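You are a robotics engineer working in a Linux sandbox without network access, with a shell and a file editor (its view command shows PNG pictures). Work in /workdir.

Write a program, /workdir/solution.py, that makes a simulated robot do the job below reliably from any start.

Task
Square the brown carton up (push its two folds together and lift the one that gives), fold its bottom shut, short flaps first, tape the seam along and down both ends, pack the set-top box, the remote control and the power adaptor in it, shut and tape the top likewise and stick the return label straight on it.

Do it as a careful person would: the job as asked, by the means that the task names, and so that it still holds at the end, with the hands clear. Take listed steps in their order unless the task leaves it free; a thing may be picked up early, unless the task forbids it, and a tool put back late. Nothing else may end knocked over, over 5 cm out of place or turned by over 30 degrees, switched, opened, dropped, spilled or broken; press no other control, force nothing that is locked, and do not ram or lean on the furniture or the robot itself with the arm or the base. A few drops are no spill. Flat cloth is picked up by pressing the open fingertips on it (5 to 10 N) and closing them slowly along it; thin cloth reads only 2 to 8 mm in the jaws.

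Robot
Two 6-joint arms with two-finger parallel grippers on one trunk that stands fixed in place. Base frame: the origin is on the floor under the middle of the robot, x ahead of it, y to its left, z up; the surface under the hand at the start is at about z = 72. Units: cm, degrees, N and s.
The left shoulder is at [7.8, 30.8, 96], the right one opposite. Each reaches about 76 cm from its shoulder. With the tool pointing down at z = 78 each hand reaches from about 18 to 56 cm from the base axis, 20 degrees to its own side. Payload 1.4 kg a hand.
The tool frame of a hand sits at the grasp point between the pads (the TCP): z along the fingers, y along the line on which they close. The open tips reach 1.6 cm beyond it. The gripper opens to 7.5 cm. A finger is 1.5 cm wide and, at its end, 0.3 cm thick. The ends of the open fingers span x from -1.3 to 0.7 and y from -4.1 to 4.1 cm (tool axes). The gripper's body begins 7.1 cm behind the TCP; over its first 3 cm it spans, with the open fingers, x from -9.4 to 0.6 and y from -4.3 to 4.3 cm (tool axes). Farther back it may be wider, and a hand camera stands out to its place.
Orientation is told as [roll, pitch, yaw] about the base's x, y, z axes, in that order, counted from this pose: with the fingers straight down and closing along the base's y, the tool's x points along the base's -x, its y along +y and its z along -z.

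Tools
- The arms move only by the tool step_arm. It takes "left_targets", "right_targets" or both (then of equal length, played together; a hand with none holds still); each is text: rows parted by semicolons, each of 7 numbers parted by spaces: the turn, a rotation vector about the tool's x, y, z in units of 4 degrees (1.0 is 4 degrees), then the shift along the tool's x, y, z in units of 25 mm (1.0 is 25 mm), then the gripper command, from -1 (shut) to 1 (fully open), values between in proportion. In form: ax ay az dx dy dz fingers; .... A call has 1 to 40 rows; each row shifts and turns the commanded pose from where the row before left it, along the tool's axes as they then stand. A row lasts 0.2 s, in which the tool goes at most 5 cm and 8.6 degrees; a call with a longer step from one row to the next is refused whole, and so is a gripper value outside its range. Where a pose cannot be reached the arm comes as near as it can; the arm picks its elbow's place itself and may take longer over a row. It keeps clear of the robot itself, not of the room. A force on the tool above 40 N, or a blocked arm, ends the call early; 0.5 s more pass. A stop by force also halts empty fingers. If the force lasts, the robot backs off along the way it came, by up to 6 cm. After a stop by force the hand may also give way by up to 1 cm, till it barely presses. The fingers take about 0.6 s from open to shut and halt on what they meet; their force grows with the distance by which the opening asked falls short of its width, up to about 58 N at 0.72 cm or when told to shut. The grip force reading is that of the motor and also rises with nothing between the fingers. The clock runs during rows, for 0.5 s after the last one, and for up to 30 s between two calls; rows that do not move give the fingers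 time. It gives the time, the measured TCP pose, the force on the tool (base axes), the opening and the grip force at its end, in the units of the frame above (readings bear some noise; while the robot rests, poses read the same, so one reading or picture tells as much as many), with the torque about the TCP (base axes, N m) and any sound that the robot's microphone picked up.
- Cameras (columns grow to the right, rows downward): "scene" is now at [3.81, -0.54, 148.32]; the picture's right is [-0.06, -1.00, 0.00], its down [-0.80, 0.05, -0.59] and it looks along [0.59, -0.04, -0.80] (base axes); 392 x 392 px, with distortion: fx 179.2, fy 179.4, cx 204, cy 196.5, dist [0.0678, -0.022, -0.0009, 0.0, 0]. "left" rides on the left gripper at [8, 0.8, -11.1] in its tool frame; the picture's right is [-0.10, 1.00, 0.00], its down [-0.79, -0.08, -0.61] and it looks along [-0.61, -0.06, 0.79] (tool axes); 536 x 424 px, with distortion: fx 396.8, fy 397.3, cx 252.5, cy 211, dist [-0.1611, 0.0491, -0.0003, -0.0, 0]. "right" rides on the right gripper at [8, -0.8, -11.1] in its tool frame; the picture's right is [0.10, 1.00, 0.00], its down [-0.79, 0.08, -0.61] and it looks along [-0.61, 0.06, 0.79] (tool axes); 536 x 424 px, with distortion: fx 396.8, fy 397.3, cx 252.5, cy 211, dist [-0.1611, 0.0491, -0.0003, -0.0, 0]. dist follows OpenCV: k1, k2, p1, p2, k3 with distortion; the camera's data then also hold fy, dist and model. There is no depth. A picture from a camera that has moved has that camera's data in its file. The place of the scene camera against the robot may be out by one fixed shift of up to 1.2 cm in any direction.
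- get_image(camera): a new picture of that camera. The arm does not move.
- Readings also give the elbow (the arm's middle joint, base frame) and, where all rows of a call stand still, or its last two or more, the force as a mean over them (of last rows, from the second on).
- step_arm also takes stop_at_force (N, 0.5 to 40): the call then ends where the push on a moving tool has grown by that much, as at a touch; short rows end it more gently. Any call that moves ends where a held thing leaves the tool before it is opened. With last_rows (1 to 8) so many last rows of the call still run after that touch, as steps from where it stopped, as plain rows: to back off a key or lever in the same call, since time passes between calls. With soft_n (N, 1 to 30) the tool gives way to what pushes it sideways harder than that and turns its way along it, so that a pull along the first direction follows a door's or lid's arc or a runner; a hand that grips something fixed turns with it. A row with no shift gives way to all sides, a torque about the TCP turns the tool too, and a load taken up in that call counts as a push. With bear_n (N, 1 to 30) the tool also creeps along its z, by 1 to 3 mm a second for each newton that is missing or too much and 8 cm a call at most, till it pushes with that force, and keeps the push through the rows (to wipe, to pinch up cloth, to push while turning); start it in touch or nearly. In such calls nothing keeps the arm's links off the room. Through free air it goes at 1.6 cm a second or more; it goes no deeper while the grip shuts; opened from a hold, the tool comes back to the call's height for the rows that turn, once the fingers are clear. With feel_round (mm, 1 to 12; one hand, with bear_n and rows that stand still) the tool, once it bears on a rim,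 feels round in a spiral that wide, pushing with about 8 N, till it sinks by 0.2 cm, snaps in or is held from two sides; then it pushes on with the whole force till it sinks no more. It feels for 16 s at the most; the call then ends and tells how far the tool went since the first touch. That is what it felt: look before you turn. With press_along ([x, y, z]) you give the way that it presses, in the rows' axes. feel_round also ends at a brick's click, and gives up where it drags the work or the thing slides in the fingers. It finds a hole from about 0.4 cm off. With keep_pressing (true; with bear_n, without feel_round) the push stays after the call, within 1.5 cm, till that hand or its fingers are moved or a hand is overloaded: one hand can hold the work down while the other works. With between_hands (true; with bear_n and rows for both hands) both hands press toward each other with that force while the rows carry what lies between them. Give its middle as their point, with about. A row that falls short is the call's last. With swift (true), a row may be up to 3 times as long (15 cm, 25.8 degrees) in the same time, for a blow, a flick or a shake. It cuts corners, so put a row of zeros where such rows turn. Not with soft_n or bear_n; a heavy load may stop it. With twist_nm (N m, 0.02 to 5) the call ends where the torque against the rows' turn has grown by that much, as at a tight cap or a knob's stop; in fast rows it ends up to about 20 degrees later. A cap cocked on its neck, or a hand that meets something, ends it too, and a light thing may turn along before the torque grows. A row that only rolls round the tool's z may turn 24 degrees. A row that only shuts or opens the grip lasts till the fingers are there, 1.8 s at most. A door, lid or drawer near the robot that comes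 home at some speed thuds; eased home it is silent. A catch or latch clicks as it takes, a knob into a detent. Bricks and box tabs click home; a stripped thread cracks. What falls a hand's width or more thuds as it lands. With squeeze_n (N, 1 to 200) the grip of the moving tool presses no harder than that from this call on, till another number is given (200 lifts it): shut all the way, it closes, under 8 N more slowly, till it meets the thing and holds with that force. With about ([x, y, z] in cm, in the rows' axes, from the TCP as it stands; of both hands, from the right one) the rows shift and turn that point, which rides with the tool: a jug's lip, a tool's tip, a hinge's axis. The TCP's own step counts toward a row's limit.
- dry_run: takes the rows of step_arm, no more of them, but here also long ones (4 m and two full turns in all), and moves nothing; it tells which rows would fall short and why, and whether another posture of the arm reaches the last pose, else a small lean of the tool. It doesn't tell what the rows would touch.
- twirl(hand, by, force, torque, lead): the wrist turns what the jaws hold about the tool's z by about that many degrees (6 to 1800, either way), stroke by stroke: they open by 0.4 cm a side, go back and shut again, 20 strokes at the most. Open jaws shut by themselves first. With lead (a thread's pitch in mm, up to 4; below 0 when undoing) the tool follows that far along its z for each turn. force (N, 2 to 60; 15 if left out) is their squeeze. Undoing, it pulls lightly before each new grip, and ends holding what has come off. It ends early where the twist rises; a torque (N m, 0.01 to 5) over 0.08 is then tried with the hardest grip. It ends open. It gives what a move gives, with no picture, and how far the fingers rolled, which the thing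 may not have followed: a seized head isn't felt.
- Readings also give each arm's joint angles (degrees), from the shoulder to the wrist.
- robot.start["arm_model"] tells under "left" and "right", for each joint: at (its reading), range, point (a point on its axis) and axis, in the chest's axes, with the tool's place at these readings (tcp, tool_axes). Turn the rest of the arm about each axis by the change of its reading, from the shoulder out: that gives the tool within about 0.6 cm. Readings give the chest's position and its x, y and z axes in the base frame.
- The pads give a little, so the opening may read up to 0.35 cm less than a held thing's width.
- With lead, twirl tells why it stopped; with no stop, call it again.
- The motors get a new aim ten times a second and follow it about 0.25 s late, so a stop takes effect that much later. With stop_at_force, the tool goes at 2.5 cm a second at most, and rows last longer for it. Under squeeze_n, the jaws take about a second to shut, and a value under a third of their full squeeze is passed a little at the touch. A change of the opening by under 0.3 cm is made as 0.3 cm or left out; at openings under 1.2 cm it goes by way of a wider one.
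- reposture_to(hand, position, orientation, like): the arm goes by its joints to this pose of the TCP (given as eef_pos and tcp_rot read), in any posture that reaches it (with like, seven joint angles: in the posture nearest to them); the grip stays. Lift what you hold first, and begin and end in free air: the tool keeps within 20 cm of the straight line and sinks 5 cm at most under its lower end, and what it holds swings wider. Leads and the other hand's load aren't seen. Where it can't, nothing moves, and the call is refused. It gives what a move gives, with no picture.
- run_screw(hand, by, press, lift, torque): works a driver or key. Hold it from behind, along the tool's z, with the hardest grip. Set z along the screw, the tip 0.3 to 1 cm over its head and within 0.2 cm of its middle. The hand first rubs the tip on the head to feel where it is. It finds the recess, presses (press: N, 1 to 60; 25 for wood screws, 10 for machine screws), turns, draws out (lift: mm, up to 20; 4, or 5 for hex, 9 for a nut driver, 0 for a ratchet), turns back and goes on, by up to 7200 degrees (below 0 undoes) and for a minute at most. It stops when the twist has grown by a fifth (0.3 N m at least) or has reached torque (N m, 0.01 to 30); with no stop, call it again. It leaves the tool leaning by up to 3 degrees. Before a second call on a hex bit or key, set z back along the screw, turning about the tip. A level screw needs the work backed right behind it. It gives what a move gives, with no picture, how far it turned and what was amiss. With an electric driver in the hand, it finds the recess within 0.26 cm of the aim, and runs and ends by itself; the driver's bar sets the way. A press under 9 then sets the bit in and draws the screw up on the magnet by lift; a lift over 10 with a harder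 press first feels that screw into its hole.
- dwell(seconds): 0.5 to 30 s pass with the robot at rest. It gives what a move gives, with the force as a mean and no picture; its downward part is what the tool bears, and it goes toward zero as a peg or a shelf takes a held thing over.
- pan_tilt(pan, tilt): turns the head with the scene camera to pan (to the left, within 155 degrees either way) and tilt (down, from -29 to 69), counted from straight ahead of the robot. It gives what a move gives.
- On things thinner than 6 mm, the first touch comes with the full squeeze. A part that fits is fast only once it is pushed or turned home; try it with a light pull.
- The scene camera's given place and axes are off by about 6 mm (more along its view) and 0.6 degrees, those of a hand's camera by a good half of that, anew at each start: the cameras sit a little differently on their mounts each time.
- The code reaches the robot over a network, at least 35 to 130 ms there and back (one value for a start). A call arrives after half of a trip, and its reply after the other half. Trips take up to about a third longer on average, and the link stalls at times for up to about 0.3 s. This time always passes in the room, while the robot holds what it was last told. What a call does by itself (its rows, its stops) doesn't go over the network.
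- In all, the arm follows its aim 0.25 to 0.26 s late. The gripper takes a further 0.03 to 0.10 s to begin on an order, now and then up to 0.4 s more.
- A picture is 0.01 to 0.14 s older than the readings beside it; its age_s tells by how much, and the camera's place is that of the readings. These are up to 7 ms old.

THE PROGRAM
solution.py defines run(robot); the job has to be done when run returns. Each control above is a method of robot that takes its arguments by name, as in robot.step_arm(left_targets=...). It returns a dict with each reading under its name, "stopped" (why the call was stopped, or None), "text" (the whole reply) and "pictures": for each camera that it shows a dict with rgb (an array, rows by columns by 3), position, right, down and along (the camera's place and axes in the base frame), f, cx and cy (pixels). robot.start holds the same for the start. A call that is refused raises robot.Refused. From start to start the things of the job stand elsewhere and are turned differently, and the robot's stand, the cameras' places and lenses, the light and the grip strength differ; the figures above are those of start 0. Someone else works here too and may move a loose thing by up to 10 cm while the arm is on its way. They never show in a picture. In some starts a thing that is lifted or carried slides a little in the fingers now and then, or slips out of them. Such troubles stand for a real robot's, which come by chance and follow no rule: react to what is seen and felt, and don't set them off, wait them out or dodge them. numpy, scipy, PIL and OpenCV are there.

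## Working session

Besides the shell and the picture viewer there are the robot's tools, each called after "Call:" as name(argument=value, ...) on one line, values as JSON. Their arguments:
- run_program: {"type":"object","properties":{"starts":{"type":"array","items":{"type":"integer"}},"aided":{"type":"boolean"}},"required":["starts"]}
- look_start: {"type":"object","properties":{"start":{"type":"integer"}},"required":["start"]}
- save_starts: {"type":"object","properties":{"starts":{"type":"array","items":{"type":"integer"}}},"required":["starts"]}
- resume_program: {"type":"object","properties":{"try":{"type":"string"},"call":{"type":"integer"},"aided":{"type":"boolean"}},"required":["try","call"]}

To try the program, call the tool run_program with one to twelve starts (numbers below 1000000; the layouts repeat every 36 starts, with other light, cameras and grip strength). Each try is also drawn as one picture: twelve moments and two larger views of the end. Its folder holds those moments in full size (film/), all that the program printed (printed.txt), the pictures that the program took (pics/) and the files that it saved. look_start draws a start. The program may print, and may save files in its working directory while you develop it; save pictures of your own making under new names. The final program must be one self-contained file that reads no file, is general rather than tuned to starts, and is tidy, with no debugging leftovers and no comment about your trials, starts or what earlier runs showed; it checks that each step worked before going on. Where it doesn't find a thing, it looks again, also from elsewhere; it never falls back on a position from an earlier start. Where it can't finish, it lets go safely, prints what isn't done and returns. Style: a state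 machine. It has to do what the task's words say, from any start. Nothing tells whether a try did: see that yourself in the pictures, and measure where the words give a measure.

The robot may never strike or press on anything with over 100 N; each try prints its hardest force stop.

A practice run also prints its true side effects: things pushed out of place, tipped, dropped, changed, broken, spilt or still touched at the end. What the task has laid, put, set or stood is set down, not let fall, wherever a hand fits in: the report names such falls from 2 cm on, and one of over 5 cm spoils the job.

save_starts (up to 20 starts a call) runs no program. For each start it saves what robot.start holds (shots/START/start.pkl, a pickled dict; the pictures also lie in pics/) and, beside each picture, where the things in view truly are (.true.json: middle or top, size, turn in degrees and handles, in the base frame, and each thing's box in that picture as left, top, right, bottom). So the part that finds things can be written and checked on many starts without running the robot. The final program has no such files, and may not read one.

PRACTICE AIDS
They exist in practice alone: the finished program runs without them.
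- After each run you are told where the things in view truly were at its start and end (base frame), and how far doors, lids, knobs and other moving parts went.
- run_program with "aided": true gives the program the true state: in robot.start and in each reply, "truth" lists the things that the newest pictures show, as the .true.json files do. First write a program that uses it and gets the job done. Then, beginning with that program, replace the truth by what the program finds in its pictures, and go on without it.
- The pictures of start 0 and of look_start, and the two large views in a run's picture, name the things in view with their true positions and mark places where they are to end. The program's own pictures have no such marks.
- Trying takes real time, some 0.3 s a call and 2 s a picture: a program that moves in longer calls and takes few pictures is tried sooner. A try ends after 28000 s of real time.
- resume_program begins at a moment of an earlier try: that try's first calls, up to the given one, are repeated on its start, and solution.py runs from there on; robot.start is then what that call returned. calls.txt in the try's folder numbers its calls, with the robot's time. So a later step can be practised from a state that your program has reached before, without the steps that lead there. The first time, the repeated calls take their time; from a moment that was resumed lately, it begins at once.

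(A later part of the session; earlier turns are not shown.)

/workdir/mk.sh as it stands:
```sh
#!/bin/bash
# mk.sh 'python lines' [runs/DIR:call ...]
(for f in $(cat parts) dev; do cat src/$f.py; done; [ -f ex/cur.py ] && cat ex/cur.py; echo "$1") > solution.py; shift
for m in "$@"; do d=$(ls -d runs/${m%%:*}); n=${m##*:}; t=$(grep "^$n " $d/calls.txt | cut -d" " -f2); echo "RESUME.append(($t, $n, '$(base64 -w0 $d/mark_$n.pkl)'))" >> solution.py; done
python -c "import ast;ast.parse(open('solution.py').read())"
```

```bash
cd /workdir && cat src/job.py
```

```text
# ---------------------------------------------------------------- the job

class Job(Handler):
    """Each state does one step, checks it and returns the next state."""

    WORK_YAWS, TAPE_YAWS, LABEL_YAWS = (95, 85, 105), (130, 124, 136), (130, 115, 145, 100)
    FOLD_HEIGHTS = (0.96, 0.9, 0.78, 1.02, 0.85, 0.68)
    MOST_VISITS = {"make_room": 12, "square": 12, "tumble": 12, "pack": 14}

    def __init__(self, robot):
        super().__init__(robot)
        self.visits = collections.Counter()

    def survey(self):
        self.rest()
        self.arms.reply = self.arms.robot.pan_tilt(pan=-18, tilt=58)
        views = self.views()
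        self.table = Table(views[0])
        for thing in self.things():
            self.locate(thing, views)
        flat = self.eyes.calibrate(self.carton, self.obstacles() + [Block.between((0, -200, 0), (200, 200, TABLE + 8))])
        if flat is None:
            raise Trouble("the cameras do not agree")
        self.carton, views = flat, self.views()
        self.table = Table(views[0])
        for thing in self.things()[1:]:
            self.locate(thing, views)
        self.taping = [Grasp("right", *next(self.gun.holds()))]
        self.parking = vec(self.table.front + 22, self.table.right, 0)
        return self.stow_gun

    def shift_gun(self, wanted, ideal):
        self.rest()
        self.look_round()
        plan = self.plan_relay(self.gun, wanted, ideal)
        if plan is None:
            raise Trouble("the tape gun is out of reach")
        self.pick(self.gun, plan[0])
        self.gun_home = self.gun_home or self.gun.but()
        self.put("right", plan[1])

    def stow_gun(self):
        """Lays the gun far back at the table's right end, out of the way of the flat carton."""
        self.shift_gun([Grasp("right", *hold) for hold in self.gun.holds()], vec(80, self.table.right - 10, 0))
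        return self.make_room

    def fetch_gun(self):
        """Lays the gun ready, turned so that it can be taken for taping."""
        self.shift_gun(self.taping, self.parking)
        self.rest()
        return self.fold_short

    def make_room(self):
        """Drags the flat carton to where both hands get at its folds."""
        self.rest()
        self.look_round()
        flat = self.carton

        def cost(place):
            return 0.5 * abs(place.at[0] - 43) + 0.3 * abs(place.at[1] + 21) + 0.3 * abs(place.yaw + 90)

        def spares(place):
            yield 2.5 + min(self.space(flat, flat.towards(place, k / 6)) for k in range(1, 6))
            yield self.plan_squaring(place)[1]

        goal, spare = best_of(self.places(flat, np.arange(37, 56, 3), np.arange(-42, -12, 2), (-90, -82, -98), cost, 1), spares, 1.9)
        if self.plan_squaring(flat)[1] > np.clip(spare - 1, 0.2, 0.6) and (goal is None or cost(flat) < cost(goal) + 4):
            return self.square
        if spare < 0.9:
            self.clear_area(flat.but(at=vec(max(43, self.table.front + 12), self.table.left - 46, 0), yaw=-90))
            return self.make_room
        goal = flat.towards(goal, min(1, 50 / abs(goal.yaw - flat.yaw + 1e-6)))
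        pairs = [{"left": -point, "right": point} for point in (11 * X, vec(9, -8, 0), vec(9, 8, 0), -9 * Y, 9 * Y)]
        self.drag(flat, goal, best_of(pairs, lambda points: [self.plan_drag(flat, goal, points)[1]], 1.0)[0], 6)
        return self.make_room

    def clear_area(self, place):
        """Moves the item that is most in the way of a place for the carton."""
        item = min((item for item in self.items if item.floor == TABLE), key=lambda item: clearance(item.balls(), place.blocks()))
        self.reserved = [Block(block.centre, block.size + 4, block.R) for block in place.blocks()]
        try:
            self.relay(item, [Grasp(hand, *hold) for hold in item.holds() for hand in SIDE], item.at)
        finally:
            self.reserved = []

    def square(self):
        """Pushes the folds together, lifts the one that gives and bends the walls past square, as they spring back.

        The carton opens only under a push right at its creases, so each try takes the fold at another height."""
        arms, flat = self.arms, self.carton
        self.look_round()
        pitch, spare = self.plan_squaring(flat)
        if spare < 0:
            return self.make_room
        raised = dict.fromkeys(SIDE, 0.0)

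        def stop(angle, push=0.0, down=0.0, off=0.0, up=0.0):
            return {hand: squaring_aim(hand, flat, pitch[hand], angle, push, down).but((raised[hand] + up) * Z - SIDE[hand] * off * heading(flat.yaw))
                    for hand in SIDE}

        def squeeze(*rows):
            self.through([stop(*row) for row in rows], speed=1, hold=1)
            if arms.lag("left") + arms.lag("right") < -3:
                raise Trouble("a finger has slipped off its fold")
            return norm(arms.now("left").tip - arms.now("right").tip)

        self.come_to(flat, stop(2, off=1.3, up=5))
        along = heading(flat.yaw)
        self.go(stop(2, off=1.3, up=1.3), speed=2)
        arms.settle(*SIDE)
        self.go({hand: aim.but((TABLE - 0.1 - aim.tip[2]) * Z, push=-2.5 * Z) for hand, aim in stop(2, off=1.3).items()}, speed=0.7, hold=1)
        raised = {hand: arms.now(hand).tip[2] - TABLE - 0.2 for hand in SIDE}
        if max(map(abs, raised.values())) > 0.9:
            raise Trouble("a finger has come down on something")
        height = arms.now("right").tip[2] + self.FOLD_HEIGHTS[self.visits["square"] % len(self.FOLD_HEIGHTS)]
        flat.at = flat.at - 1.3 * along
        self.go({"right": [stop(2, off=off, up=-0.3)["right"] for off in (2.6, -0.2)]}, speed=0.7)
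        for _ in range(6):
            self.go({"right": [stop(2, off=off)["right"] for off in (0.6, 0.6, -0.2)]}, speed=0.5)
            error = arms.now("right").tip[2] - height
            if abs(error) < 0.08:
                break
            raised["right"] -= 0.8 * error
        squeeze((2, 3), (2, 8))
        span = squeeze((2, 12))
        if squeeze((3, 17), (9, 17), (20, 14), (36, 12)) > span - 0.9:
            squeeze((20, 10), (2, 8), (2, 2))
            raise Trouble("the fold does not give")
        squeeze((50, 8), (70, 6), (82, 5, 3), (92, 3, 8))
        self.go({"left": [stop(2, off=off, up=up)["left"] for off, up in ((0, 0), (2, 1.5), (13.5, 6))]}, speed=2)
        self.go({"right": [stop(*row)["right"] for row in ((100, 2, 8), (110, 1, 7), (122, 0, 6), (135, 0, 6), (146, 0, 6))]}, speed=1)
        arms.dwell(15)
        self.go({"right": [stop(angle, off=off, up=off)["right"] for angle, off in ((138, 0), (124, 0.2), (110, 0.7), (97, 1.4), (85, 2.2))]}, speed=1.5)
        squared = Carton(flat.at - 7.5 * along, flat.yaw + 180).but(known=True)
        self.carton = squared.but()
        self.rest()
        self.look_round([squared, flat])
        if isinstance(self.carton, FlatCarton):
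            raise Trouble("the carton has fallen flat again")
        return self.tumble

    def tumble(self):
        """Looks how the carton lies, and tips it a quarter turn away from the robot unless the right end is up."""
        carton = self.carton
        if not carton.taped:
            self.look_round([carton.but(tumbles=k) for k in (0, 1)])
        else:
            tumbles = ("taped", "plain", "open").index(carton.top_in(self.look_round())) + 1
            self.look_round([carton.but(tumbles=tumbles, skew=0.0, flaps=np.full(4, 90.0 * (tumbles == 1)))])
        if carton.tumbles == (3 if carton.taped else 1):
            return self.pack if carton.taped else self.fetch_gun

        def tumble_room(place):
            return self.plan_clamp(place, place.tumbled())[1]

        def short_room(place):
            return self.plan_folding(place, SHORT_FLAPS)[1]

        next_room = (short_room, tumble_room, self.packing_room)[carton.tumbles]
        goal, _ = self.plan_station(carton.tumbled(), self.WORK_YAWS, next_room)
        if goal is None or self.plan_clamp(carton, goal)[1] < 0.2:
            self.make_ready(self.WORK_YAWS, tumble_room)
            goal, _ = self.plan_station(carton.tumbled(), self.WORK_YAWS, next_room)
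        if goal is None:
            raise Trouble("there is no room to turn the carton")
        self.lead(goal)
        return self.tumble

    def fold_short(self):
        self.look_round()
        self.make_ready(self.WORK_YAWS, lambda place: self.plan_folding(place, SHORT_FLAPS)[1])
        return self.fold_long if self.fold(SHORT_FLAPS, SHORT_FOLD) == SHORT_FOLD[-1][0] else self.fold_short

    def fold_long(self):
        """A long flap that will not start down is barred by a short one, which then has to be bent farther."""
        self.look_round()
        self.make_ready(self.TAPE_YAWS, lambda place: min(self.plan_taping(place)[2], self.plan_folding(place, LONG_FLAPS)[1]))
        angle = self.fold(LONG_FLAPS, LONG_FOLD)
        return self.tape if angle == LONG_FOLD[-1][0] else self.fold_long if self.carton.flaps[2] > 20 else self.fold_short

    def tape(self):
        """Runs the gun up one end wall, along the seam and down the other, while the left hand holds the flaps down."""
        arms, carton = self.arms, self.carton
        self.look_round()
        self.make_ready(self.TAPE_YAWS, lambda place: self.plan_taping(place)[2])
        self.take(self.gun, self.taping, self.parking)
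        straddle, steady, _ = self.plan_taping(carton)
        shift = np.zeros(3)

        def roll(*rows):
            arms.heard = ""
            self.through([{"right": roller_aim(carton, *row).but(shift)} for row in rows], speed=0.7, hold=2)
            self.check_hold("right")
            return arms.heard

        def bear(*rows):
            """Ends with the roller pressed on a face, which from then on counts as lying where it was met."""
            heard = roll(*rows)
            shift[:] -= np.clip(arms.lag("right"), -2.2, 2.2) * unit(arms.aim["right"].push)
            return heard

        arms.travel({"right": roller_aim(carton, -17, 3, -10)}, self.obstacles())
        self.come_to(carton, {"left": straddle_aim(carton, straddle, 7.5)})
        self.go({"left": straddle_aim(carton, straddle, 6), "right": roller_aim(carton, *TAPE_START[0])}, speed=1.5)
        arms.settle(*SIDE)
        self.go({"left": [straddle_aim(carton, straddle, up, push) for up, push in ((3.7, 2), (2.2, 7), (0.7, 12), (0.5, 16))]}, speed=1)
        if "rip" not in bear(*TAPE_START[1:]) + bear(*TAPE_UP):
            raise Trouble("the tape has not stuck to the end wall")
        roll(*TAPE_ON)
        left = arms.aim["left"]
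        self.go({"left": [left.slack(), left.slack(3 * Z + 2 * carton.along, 0)]}, speed=1)
        arms.travel({"left": steady_aim(carton, steady, 3)}, self.obstacles(carton) + [carton.body()])
        arms.settle("left")
        self.go({"left": steady_aim(carton, steady, 0, 16)}, speed=1)
        bear(*TAPE_DOWN)
        up = TAPE_DOWN[-1][1]
        for _ in range(6):
            rest = arms.now("right").point[2] - shift[2] - carton.height - TAIL
            if rest < 0.3:
                break
            up -= min(0.7 * rest + 0.1, 1.2)
            roll((12.4, up, 48, -4.5, 1))
        cut = any("snap" in roll((12.4, up, lean, -4, 1)) for lean in (41, 35, 29, 21))
        roll(*TAPE_OFF)
        self.go({"left": [steady_aim(carton, steady, 0), steady_aim(carton, steady, 4).but(2 * carton.away)]}, speed=1)
        self.put("right", self.gun)
        self.rest()
        view = self.look_round([carton.but(flaps=np.full(4, 90.0)), carton.but()])
        if carton.flaps.min() < 90 or carton.taped_share(view) < 1:
            raise Trouble("the tape does not run all along the seam")
        if not cut:
            raise Trouble("the tape's end is loose")
        return self.tumble if carton.tumbles == 1 else self.peel

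    def packing_room(self, place):
        return min(self.packing_grasps(self.items[0], place)[1] + 0.3, self.plan_folding(place, SHORT_FLAPS)[1])

    def pack(self):
        """Lowers the next item into the carton."""
        arms, carton = self.arms, self.carton
        item = next((item for item in self.items if item.floor == TABLE), None)
        self.rest()
        if item is None:
            return self.fold_short
        self.look_round()
        self.locate(item, self.views())
        self.make_ready(self.WORK_YAWS, self.packing_room)
        hand = self.take(item, self.packing_grasps(item, carton)[0], vec(38, 2, 0))
        grasp = self.held[hand][1]
        place, lean, _ = self.plan_packing(item, grasp, carton)
        self.come_to(carton, {hand: packing_way(grasp, place, carton, lean)[0]})
        self.check_hold(hand)
        place, lean, _ = self.plan_packing(item, grasp, carton)
        way = packing_way(grasp, place, carton, lean)
        for aim in way[:-1]:
            self.go({hand: aim}, speed=1.5)
            arms.settle(hand, tries=1)
        self.go({hand: way[-1].but(-0.3 * Z)}, speed=0.6)
        self.release(hand, place, item.width + 0.9)
        self.go({hand: packing_way(grasp, place, carton, lean, item.width + 0.9)[-2::-1]}, speed=1.5)
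        return self.pack

    def peel(self):
        """Pinches the label's free end and draws it off the feeder."""
        arms, feeder = self.arms, self.feeder
        self.rest()
        self.look_round()
        self.make_ready(self.LABEL_YAWS, lambda place: min(self.plan_labelling(place)[-1], self.home_room(place)))
        self.come_to(feeder, {"left": self.eyes.lookouts("left", feeder.point(0 * X), self.obstacles(), 1, (20, 38), (28, 80))[0]})
        R, *self.laying, spare = self.plan_labelling(self.carton)
        if spare < -0.8:
            raise Trouble("the label is out of reach")
        arms.grip("left", 2.5)
        arms.travel({"left": peeling_aim(feeder, R, 5, 2.5)}, self.obstacles())
        self.check_unmoved(feeder)
        self.go({"left": peeling_aim(feeder, R, 2.5, 2.5)}, speed=1)
        arms.settle("left")
        for back in (0, 0.6):
            self.go({"left": peeling_aim(feeder, R, back, 2.5)}, speed=0.5)
            arms.settle("left")
            arms.grip("left", 0)
            if arms.opening("left") < 0.2:
                break
            arms.grip("left", 2.5)
        else:
            raise Trouble("the fingers catch the feeder's lip")
        self.go({"left": peeling_aim(feeder, R, 9.5)}, speed=0.7)
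        feeder.shows = False
        arms.load["left"] = Load(placed(Block(4.5 * unit(R[:, 2] * (1, 0, 1)), (8, 6, 3)).balls(3), TIP, R.T))
        return self.stick

    def stick(self):
        """Lays the label on the carton, sets it straight, tacks its far end down and lets go of the near one."""
        arms, (laying, across, pressing) = self.arms, self.laying
        hover = label_place(self.carton, across)
        self.come_to(self.carton, {"left": laying_aim(hover, laying, 8), "right": dab_aim(hover, pressing, 5, up=9)})
        place = label_place(self.carton, across)
        self.label, aim, arms.load["left"] = place.but(raised=1.5), place, Load()
        for _ in range(3):
            self.go({"left": laying_aim(aim, laying, 6)}, speed=1)
            arms.settle("left")
            self.go({"left": [laying_aim(aim, laying, up) for up in (4, 3, 2, 1)]}, speed=0.5)
            if not self.spot(self.label, self.views("right"), within=6):
                self.go({"left": laying_aim(aim, laying, 8)}, speed=1)
                return self.peel
            if abs(self.label.yaw - place.yaw) < 2.5 and abs((self.label.at - place.at) @ self.carton.away) < 0.6:
                break
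            self.go({"left": [laying_aim(aim, laying, up) for up in (2, 4, 6)]}, speed=0.7)
            twist = place.yaw - self.label.yaw
            aim = aim.but(at=place.at + turn(Z, twist) @ (aim.at - self.label.at), yaw=aim.yaw + twist)
        self.go({"right": dab_aim(self.label, pressing, 4, up=2)}, speed=1.5)
        arms.settle("right")
        self.go({"right": dabs(self.label, pressing, (4, 2.4, 0.6), (0,))[:-2]}, speed=1)
        self.go({"left": laying_aim(aim, laying, 1, 1.0)}, hold=3)
        self.go({"left": laying_aim(aim, laying, 1.3, 1.0, 3)}, speed=0.4)
        self.go({"left": laying_aim(aim, laying, 5, 1.0, 5), "right": dab_aim(self.label, pressing, 0.6, up=2)}, speed=1)
        self.label.raised = 0.0
        return self.press

    def press(self):
        """Presses the label on all over."""
        pressing = self.laying[2]
        self.rest("left")
        self.come_to(self.label, {"right": dab_aim(self.label, pressing, 4, up=8)})
        self.go({"right": dab_aim(self.label, pressing, 0, up=2)}, speed=1.5)
        self.go({"right": dabs(self.label, pressing, (0, -1.4, -2.8, -4.2, 1.4, 2.8, 4.2), (0, 2, -2))}, speed=1.2)
        self.go({"right": dab_aim(self.label, pressing, 4, up=8)}, speed=2)
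        self.look_closely(self.label, "right")
        if abs(wrap(self.label.yaw - self.carton.yaw, 180)) > 6:
            print("the label sits askew")
        self.label.pressed = True
        self.rest()
        return self.return_gun

    def return_gun(self):
        self.look_round()
        self.make_ready(self.LABEL_YAWS, self.home_room)
        home = self.gun_home
        wanted = [grasp for grasp in (Grasp("right", *hold) for hold in self.gun.holds()) if self.grasp_room(grasp, self.gun, home) > 0.2]
        self.put(self.take(self.gun, wanted, self.parking), home)
        self.gun_home = None
        self.rest()
        return None

    def undone(self):
        """The parts of the job that are still to do."""
        carton, squared = self.carton, isinstance(self.carton, Carton)
        parts = {"square the carton up": squared, "shut and tape its bottom": squared and carton.taped,
                 **{f"pack the {item.name}": item.floor > TABLE for item in self.items},
                 "shut and tape its top": squared and carton.tumbles == 3 and carton.flaps.min() == 90,
                 "stick the label on": self.label is not None and self.label.pressed, "put the tape gun back": self.gun_home is None}
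        return [part for part, done in parts.items() if not done]

    def step(self, state):
        """Runs a state. After trouble the hands let go, and the same state comes again."""
        troubles = (Trouble, self.arms.robot.Refused)
        try:
            return state()
        except troubles as trouble:
            print(f"{state.__name__}: {trouble}")
        try:
            self.let_go()
        except troubles as trouble:
            print(f"letting go: {trouble}")
        return state

    def run(self, state):
        while state is not None and self.visits[state.__name__] < self.MOST_VISITS.get(state.__name__, 6):
            self.visits[state.__name__] += 1
            state = self.step(state)
        print("Not done: " + ", ".join(self.undone()) if self.undone() else "The carton is packed, taped and labelled.")


def run(robot):
    job = Job(robot)
    job.run(job.survey)
```

```bash
cd /workdir && ./mk.sh "MOST_TROUBLES=2; AWAY=False" && cat src/moves.py
```

```text
# ---------------------------------------------------------------- handling things

class Handler(Planner):
    """The moves that the steps are made of."""

    def go(self, ways, **options):
        if not self.arms.move(ways, **options):
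            raise Trouble("an arm was stopped")

    def through(self, stops, **options):
        """Moves through a list of stops, each with an aim for the same hands."""
        self.go({hand: [stop[hand] for stop in stops] for hand in stops[0]}, **options)

    def holding(self, hand):
        return hand in self.held and abs(self.arms.opening(hand) - self.held[hand][0].width) < 0.8

    def pick(self, thing, grasp):
        arms, hand, gap = self.arms, grasp.hand, min(WIDEST, thing.width + 3)
        self.rest(OTHER[hand])
        self.come_to(thing, {hand: grasp.hover(thing, gap)})
        self.go({hand: grasp.aim(thing, gap).but(3.5 * Z)}, speed=2)
        self.look_closely(thing, hand)
        self.go({hand: grasp.aim(thing, gap).but(3.2 * Z)})
        self.go({hand: grasp.aim(thing, gap)}, speed=1)
        arms.settle(hand, tries=1)
        arms.grip(hand, 0)
        self.held[hand] = (thing, grasp)
        if not self.holding(hand):
            raise Trouble(f"the {thing.name} was missed")
        arms.load[hand] = grasp.load(thing)
        self.go({hand: grasp.hover(thing, 0)}, speed=1.5)
        self.check_hold(hand)

    def check_hold(self, hand):
        if not self.holding(hand):
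            raise Trouble(f"the {self.held[hand][0].name} has slipped out")

    def release(self, hand, place, gap):
        """Opens the hand on a thing that has come to stand at a place."""
        thing, _ = self.held.pop(hand)
        vars(thing).update(vars(place))
        self.arms.load[hand] = Load()
        self.arms.grip(hand, gap)

    def put(self, hand, place):
        arms, (thing, grasp) = self.arms, self.held[hand]
        arms.travel({hand: grasp.hover(place, 0)}, self.obstacles())
        self.check_hold(hand)
        self.go({hand: grasp.aim(place, 0).but(2 * Z)}, speed=2)
        arms.settle(hand)
        self.go({hand: grasp.aim(place, 0).but(-0.3 * Z)}, speed=0.6)
        self.release(hand, place, min(WIDEST, thing.width + 3))
        self.go({hand: grasp.hover(place, None)}, speed=2)

    def direct_grasp(self, thing, wanted):
        grasp, spare = best_of(wanted, lambda grasp: [self.grasp_room(grasp, thing, thing)], 1.0)
        return grasp if spare > 0.15 else None

    def relay(self, thing, wanted, ideal):
        """Sets a thing where one of the wanted grasps can take it, or draws it nearer if no hand can pinch it."""
        plan = self.plan_relay(thing, wanted, ideal)
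        if plan is not None:
            self.pick(thing, plan[0])
            self.put(plan[0].hand, plan[1])
        elif isinstance(thing, Item):
            self.draw_near(thing)
        else:
            raise Trouble(f"the {thing.name} is out of reach")

    def take(self, thing, wanted, ideal):
        """Takes a thing with one of the wanted grasps, after moving it to where that can be done; tells the hand."""
        for _ in range(4):
            grasp = self.direct_grasp(thing, wanted)
            if grasp is not None:
                self.pick(thing, grasp)
                return grasp.hand
            self.relay(thing, wanted, ideal)
        raise Trouble(f"the {thing.name} cannot be taken")

    def drag(self, thing, goal, points, push):
        """Slides a thing over the table under the fingertips."""
        frames, spare = self.plan_drag(thing, goal, points)
        if spare < -0.3:
            raise Trouble(f"the {thing.name} is out of reach")

        def stop(share, up=0.0, push=0.0):
            return {hand: dragging_aim(thing.towards(goal, share), points[hand], frames[hand], up, push) for hand in points}

        self.come_to(thing, stop(0, 5))
        self.through([stop(0, 1), stop(0, 0, push)], speed=1, hold=1)
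        self.through([stop(share, 0, push) for share in np.linspace(0.2, 1, 5)], speed=1, hold=2)
        self.through([stop(1), stop(1, 5)], speed=1.5)
        vars(thing).update(at=goal.at, yaw=goal.yaw)

    def draw_near(self, item):
        """Drags an item to the nearest place where a hand can pinch it."""
        grasps = [Grasp(hand, point, R) for point, R in item.holds() for hand in SIDE if abs(R[2, 1]) < 0.05]

        def spares(option):
            place, hand = option
            yield 0.5 + min(self.space(item, item.towards(place, share)) + 2 * (share < 0.3) for share in np.linspace(0.1, 1, 10))
            yield max(self.grasp_room(grasp, item, place) for grasp in grasps)
            yield self.plan_drag(item, place, {hand: 0 * X})[1]

        places = self.places(item, np.arange(26, 66, 3), np.arange(-60, 28, 3), [item.yaw], lambda place: norm(place.at - item.at), 2)
        (place, hand), _ = best_of(((place, hand) for place in places if norm(place.at - item.at) > 3 for hand in SIDE), spares, 1.0)
        self.rest(OTHER[hand])
        self.drag(item, place, {hand: 0.5 * item.R.T @ unit(item.at - place.at)}, 4)
        self.locate(item, self.views(hand))

    def lead(self, goal):
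        """Holds the carton between the fingertips by its end walls and leads it to a goal."""
        arms, carton = self.arms, self.carton
        frames, spare = self.plan_clamp(carton, goal)
        if spare < -0.8:
            raise Trouble("the carton is out of reach")

        def stop(stage, off=0.0, push=0.0, up=0.0):
            return {hand: clamp_aim(hand, frames[hand], stage, off, push).but(up * Z) for hand in SIDE}

        self.come_to(carton, stop(Stage(carton, goal, 0), 3.2, up=2))
        way, push = stages(carton, goal), 6 if carton.taped else 4
        self.go(stop(way[0], 2), speed=2)
        arms.settle(*SIDE)
        self.through([stop(way[0]), stop(way[0], push=push)], speed=0.7, hold=2)
        if abs(norm(arms.now("left").tip - arms.now("right").tip) - Carton.LENGTH) > 1.6:
            raise Trouble("the carton is not between the fingers")
        self.through([stop(stage, push=push) for stage in way[1:]], speed=1.5, spin=4, hold=2)
        self.through([stop(way[-1]), stop(way[-1], 2.5), stop(way[-1], 3.2, up=2)], speed=1.5)
        vars(carton).update(at=goal.at, yaw=goal.yaw)
        self.rest()

    def make_ready(self, yaws, spare):
        """Slides the carton to a place where the next step has room, unless it stands at one."""
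        now = spare(self.carton)
        if now < 0.4:
            goal, then = self.plan_station(self.carton, yaws, spare)
            if then > now + 0.2:
                self.lead(goal)
                self.look_round()

    def fold(self, flaps, way):
        """Bends two flaps in from outside and holds them till the creases have set; tells how far both went."""
        arms, carton = self.arms, self.carton
        frames, spare = self.plan_folding(carton, flaps)
        if spare < -1:
            raise Trouble("the flaps are out of reach")

        def stop(angle, off=0.0, push=0.0, up=0.0):
            return {hand: flap_aim(carton, k, frames[hand], angle, off, push and push + extra[hand]).but(up * Z) for hand, k in flaps.items()}

        extra, passed = dict.fromkeys(SIDE, 0.0), [0]
        self.come_to(carton, stop(0, 2.5, up=3))
        self.go(stop(0, 1.8), speed=2)
        arms.settle(*SIDE)
        self.go(stop(0), speed=1)
        for angle, push in way:
            if not arms.move(stop(angle, push=push), speed=1) or any(arms.lag(hand) > 1.8 and extra[hand] > 4 for hand in SIDE):
                break
            passed.append(angle)
            extra = {hand: float(np.clip(extra[hand] + 2.5 * arms.lag(hand), 0, 5)) for hand in SIDE}
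        else:
            arms.dwell(20)
            if max(map(arms.lag, SIDE)) > 1.5:
                passed.pop()
        back = [stop(angle - 4) for angle in passed[::-1] if angle >= 75] or [stop(passed[-1], 0.5)]
        self.through(back + [stop(min(75, passed[-1]), up=4), stop(0, 2.5, up=3)], speed=1.5)
        carton.flaps = carton.flaps.copy()
        carton.flaps[list(flaps.values())] = np.clip(0.68 * (passed[-1] - 13), carton.flaps[list(flaps.values())], 88)
        self.rest()
        return passed[-1]

    def let_go(self):
        """Backs both hands off, sets down what they hold and brings them to rest."""
        arms = self.arms
        for hand in SIDE:
            arms.resync(hand)
            if hand in self.held and not self.holding(hand):
                del self.held[hand]
                arms.load[hand] = Load()
                arms.grip(hand, WIDEST)
            aim = arms.aim[hand]
            ways = [aim.but(7 * unit(Z - share * aim.R[:, 2])) for share in (1, 0, 5)] + [aim.but(3 * Z), aim]
            arms.move({hand: best_of(ways, lambda way: [room(hand, way, self.obstacles())], 1.0)[0]}, speed=1.5)
        for hand in list(self.held):
            self.put(hand, self.held[hand][0])
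        self.rest()
```

Call:
run_program(starts=[1,4], aided=true)

```text
start 1: the program ran to its end; ended at 383 s after 265 calls; force stops 0; side effects: none; picture: runs/107_start1/film.png
truly, at the start (base frame, cm): brown carton middle [41.7, -8.0, 72.2], turned -109.0 degrees; set-top box middle [28.8, 12.3, 73.4], turned -92.0 degrees; brown carton inside top [37.7, -6.6, 79.8], turned -109.0 degrees; remote control middle [38.0, 16.5, 73.0], turned -92.0 degrees; power adaptor middle [46.8, 15.2, 73.5], turned -157.0 degrees; return label middle [61.1, 12.6, 79.5], turned -91.0 degrees; brown carton back bottom flap middle [28.6, -19.3, 73.1], turned to 0.0 degrees (shut 90.0, open 0.0); brown carton back wall middle [36.8, -22.2, 73.1], turned to 178.0 degrees (shut 90.0, open 0.0); brown carton front bottom flap middle [33.5, -5.2, 72.2], turned to 0.0 degrees (shut 90.0, open 0.0); brown carton left bottom flap middle [35.0, -2.0, 72.8], turned to 0.0 degrees (shut 90.0, open 0.0); brown carton left wall middle [42.8, -4.7, 72.8], turned to 2.0 degrees (shut 90.0, open 0.0); brown carton back top flap middle [45.0, -25.0, 73.1], turned to 0.0 degrees (shut 90.0, open 0.0); brown carton front top flap middle [49.9, -10.8, 72.2], turned to 0.0 degrees (shut 90.0, open 0.0); brown carton left top flap middle [50.6, -7.4, 72.8], turned to 0.0 degrees (shut 90.0, open 0.0); blue tape gun middle [47.9, -42.2, 74.9], turned 13.0 degrees; label feeder middle [64.4, 12.6, 75.7], turned -91.0 degrees
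truly, at the end (base frame, cm): brown carton middle [35.9, -9.4, 84.4], turned -98.0 degrees; set-top box middle [28.8, 12.3, 73.4], turned -92.0 degrees; brown carton inside top [43.4, -10.5, 88.6], turned -98.0 degrees; remote control middle [38.0, 16.5, 73.0], turned -92.0 degrees; power adaptor middle [46.8, 15.2, 73.5], turned -157.0 degrees; return label middle [61.1, 12.6, 79.5], turned -91.0 degrees; blue tape gun middle [39.6, -53.9, 74.9], turned 15.0 degrees; brown carton right wall middle [41.8, -21.9, 84.4], turned to 87.5 degrees (shut 90.0, open 0.0); brown carton right bottom flap middle [42.5, -18.2, 89.1], turned to 86.1 degrees (shut 90.0, open 0.0); brown carton right top flap middle [41.7, -21.9, 76.2], turned to -0.0 degrees (shut 90.0, open 0.0); brown carton front bottom flap middle [35.8, -9.4, 93.0], turned to -1.4 degrees (shut 90.0, open 0.0)
truly, parts that move: brown carton back bottom flap turns from 90 (shut) to 0 (open) degrees: 0 at the start, -1.5 to 0 on the way, -1.4 at the end; brown carton back wall turns from 90 (shut) to 0 (open) degrees: 178 at the start, 45 to 178 on the way, 92.5 at the end; brown carton front bottom flap turns from 90 (shut) to 0 (open) degrees: 0 at the start, -3.3 to 0.1 on the way, -1.4 at the end; brown carton left bottom flap turns from 90 (shut) to 0 (open) degrees: 0 at the start, 0 to 94.4 on the way, 46.9 at the end; brown carton left wall turns from 90 (shut) to 0 (open) degrees: 2 at the start, 2 to 135 on the way, 87.5 at the end; brown carton back top flap turns from 90 (shut) to 0 (open) degrees: 0 at the start, 0 to 1.3 on the way, 1.3 at the end; brown carton front top flap turns from 90 (shut) to 0 (open) degrees: 0 at the start, -1.3 to 1.2 on the way, 0.5 at the end; brown carton left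 top flap turns from 90 (shut) to 0 (open) degrees: 0 at the start, 0 to 0 on the way, -0 at the end
gauge -1.4 -0.4
40 stow_gun; 61 make_room: flat e[0.3 -1.7 5.0] w2
73 make_room: flat e[-0.0 0.1 -1.1] w2
75 square: T0 @41,-10,82 e[0.1 0.1 -0.1 0.3] w93/92 f-,-0,-,0
96 tumble: T0 @43,-13,85 e[-0.1 -0.1 -4.6 -5.6] w84/93 f-,-0,0,-
111 tumble: T1 @44,-13,91 e[0.6 -0.3 0.0 0.1] w84/82 f-,-0,0,-
112 fetch_gun;   #149 right arm can: row 3 (row 3: the arm would meet the other arm; sho
  #150 right arm can: row 1 (row 1: the arm would meet the other arm; sho
lag-0.1>50 134 fold_short: T1 @44,-13,91 e[1.2 -0.7 0.0 4.0] w90/84 f-,30,0,-
  #170 right arm can: row 2 (row 2: the arm would meet the other arm; sho
  #171 right arm can: row 1 (row 1: the arm would meet the other arm; sho
  #176 left  rm can: row 6 (row 6: the arm would meet the other arm; shor
fold_short: an arm was stopped
152 fold_short: T1 @43,-13,87 e[0.2 -0.9 0.0 3.0] w87/88 f-,103,-1,-
  #198 right arm can: row 2 (row 2: the arm would meet the other arm; sho
  #199 right arm can: row 1 (row 1: the arm would meet the other arm; sho
lag-1.1>50 179 fold_short: T1 @43,-12,85 e[0.8 -1.2 0.0 4.2] w87/86 f-,93,-1,-
  #219 right arm can: row 2 (row 2: the arm would meet the other arm; sho
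  #220 right arm can: row 1 (row 1: the arm would meet the other arm; sho
lag-1.3>50 201 fold_short: T1 @43,-11,83 e[1.0 0.6 0.0 1.0] w87/85 f-,86,-1,-1
  #239 right arm can: row 3 (row 3: the arm would meet the other arm; sho
  #241 right arm can: row 1 (row 1: the arm would meet the other arm; sho
  #242 right arm can: row 1 (row 1: the arm would meet the other arm; sho
lag-0.7>70 222 fold_short: T1 @43,-12,84 e[0.8 -0.3 0.0 2.1] w88/85 f-,86,-1,-
  #262 right arm can: row 3 (row 3: the arm would meet the other arm; sho
  #263 left  rm can: row 1 (row 1: the arm would meet the other arm; shor
lag-1.2>50 244 fold_short: T1 @43,-12,84 e[0.6 -0.3 0.0 2.5] w88/86 f-,86,-1,-
Not done: shut and tape its bottom

start 4: the program ran to its end; ended at 559 s after 316 calls; force stops 0; side effects: none; picture: runs/107_start4/film.png
truly, at the start (base frame, cm): brown carton middle [49.0, -8.7, 72.2], turned -90.0 degrees; set-top box middle [35.7, 9.8, 73.4], turned -129.0 degrees; brown carton inside top [44.8, -8.7, 79.8], turned -90.0 degrees; remote control middle [52.6, 22.4, 73.0], turned 11.0 degrees; power adaptor middle [46.5, 7.4, 73.5], turned -59.0 degrees; return label middle [63.8, 12.8, 79.5], turned -90.0 degrees; brown carton front bottom flap middle [40.4, -8.7, 72.2], turned to 0.0 degrees (shut 90.0, open 0.0); brown carton left bottom flap middle [40.8, -5.2, 72.8], turned to 0.0 degrees (shut 90.0, open 0.0); brown carton back bottom flap middle [40.4, -23.7, 73.1], turned to 0.0 degrees (shut 90.0, open 0.0); brown carton left wall middle [49.0, -5.2, 72.8], turned to 2.0 degrees (shut 90.0, open 0.0); brown carton back wall middle [49.0, -23.7, 73.1], turned to 178.0 degrees (shut 90.0, open 0.0); brown carton front top flap middle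 [57.6, -8.7, 72.2], turned to 0.0 degrees (shut 90.0, open 0.0); brown carton left top flap middle [57.2, -5.2, 72.8], turned to 0.0 degrees (shut 90.0, open 0.0); brown carton back top flap middle [57.6, -23.7, 73.1], turned to 0.0 degrees (shut 90.0, open 0.0); blue tape gun middle [53.4, -46.8, 74.9], turned 10.0 degrees; label feeder middle [67.1, 12.8, 75.7], turned -90.0 degrees
truly, at the end (base frame, cm): brown carton middle [53.4, -13.5, 77.0], turned -85.0 degrees; set-top box middle [35.7, 9.8, 73.4], turned -129.0 degrees; remote control middle [52.6, 22.4, 73.0], turned 11.0 degrees; power adaptor middle [46.5, 7.4, 73.5], turned -59.0 degrees; return label middle [63.8, 12.8, 79.5], turned -90.0 degrees; brown carton left top flap middle [44.8, -3.4, 85.2], turned to 0.1 degrees (shut 90.0, open 0.0); brown carton left wall middle [44.8, -3.3, 77.0], turned to 87.5 degrees (shut 90.0, open 0.0); brown carton left bottom flap middle [45.3, -7.1, 72.6], turned to 89.9 degrees (shut 90.0, open 0.0); brown carton back top flap middle [38.2, -15.4, 85.6], turned to 0.8 degrees (shut 90.0, open 0.0); brown carton back wall middle [38.2, -15.5, 77.0], turned to 92.5 degrees (shut 90.0, open 0.0); brown carton front bottom flap middle [49.6, -13.8, 72.2], turned to 90.2 degrees (shut 90.0, open 0.0); brown carton front top flap middle [53.3, -13.5, 85.6], turned to 1.2 degrees (shut 90.0, open 0.0); label feeder middle [67.1, 12.8, 75.7], turned -90.0 degrees; brown carton right bottom flap middle [46.2, -21.8, 72.6], turned to 89.9 degrees (shut 90.0, open 0.0); brown carton right top flap middle [46.7, -25.6, 85.2], turned to -0.0 degrees (shut 90.0, open 0.0); blue tape gun middle [53.3, -53.8, 74.9], turned 27.0 degrees
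truly, parts that move: brown carton front bottom flap turns from 90 (shut) to 0 (open) degrees: 0 at the start, 0 to 90.4 on the way, 90.2 at the end; brown carton left bottom flap turns from 90 (shut) to 0 (open) degrees: 0 at the start, 0 to 150.4 on the way, 89.9 at the end; brown carton back bottom flap turns from 90 (shut) to 0 (open) degrees: 0 at the start, 0 to 90.3 on the way, 90.2 at the end; brown carton left wall turns from 90 (shut) to 0 (open) degrees: 2 at the start, 2 to 135 on the way, 87.5 at the end; brown carton back wall turns from 90 (shut) to 0 (open) degrees: 178 at the start, 45 to 178 on the way, 92.5 at the end; brown carton front top flap turns from 90 (shut) to 0 (open) degrees: 0 at the start, -0.3 to 1.9 on the way, 1.2 at the end; brown carton left top flap turns from 90 (shut) to 0 (open) degrees: 0 at the start, 0 to 0.1 on the way, 0.1 at the end; brown carton back top flap turns from 90 (shut) to 0 (open) degrees: 0 at the start, -1 to 1.6 on the way, 0.8 at the end
gauge -0.8 -0.6
40 stow_gun; 65 make_room: flat e[-1.4 -0.9 0.0] w2
77 make_room: flat e[0.1 0.0 -0.1] w2
79 square: T0 @45,-13,90 e[0.1 0.1 -0.1 0.6] w93/93 f-,0,-,0
100 tumble: T0 @43,-13,95 e[0.0 0.2 -4.6 -3.6] w86/94 f-,0,0,-
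114 tumble: T1 @43,-13,100 e[0.3 0.1 0.0 1.3] w86/85 f-,0,0,-
115 fetch_gun; lag-0.0>148 140 fold_short: T1 @43,-13,98 e[0.4 0.2 0.0 2.2] w90/85 f-,90,1,-
lag-0.3>90 165 fold_long: ?
#240 snap; 200 tape: T1 @45,-15,136 e[-0.0 0.1 0.0 1.2] w87/83 f91,90,90,-
252 tumble: T1 @45,-15,105 e[-0.9 0.2 4.7 -2.5] w88/90 f-,-,-,-
269 tumble: T2 @45,-15,95 e[0.0 0.1 2.8 0.4] w88/90 f-,-0,-,1
282 tumble: T3 @45,-15,97 e[0.1 0.1 0.2 2.6] w88/90 f-,-0,-,1
pack: a thing near the hands has been moved
284 pack: T3 @45,-15,97 e[0.1 0.1 0.2 2.8] w88/90 f-,-0,-,1 
pack: a thing near the hands has been moved
295 pack: T3 @45,-15,97 e[0.0 0.1 0.2 2.8] w88/90 f-,-0,-,1 
pack: a thing near the hands has been moved
gave up
307 pack: T3 @45,-15,97 e[0.1 0.0 0.2 2.6] w88/90 f0,-0,1,1 
Not done: pack the set-top box
```

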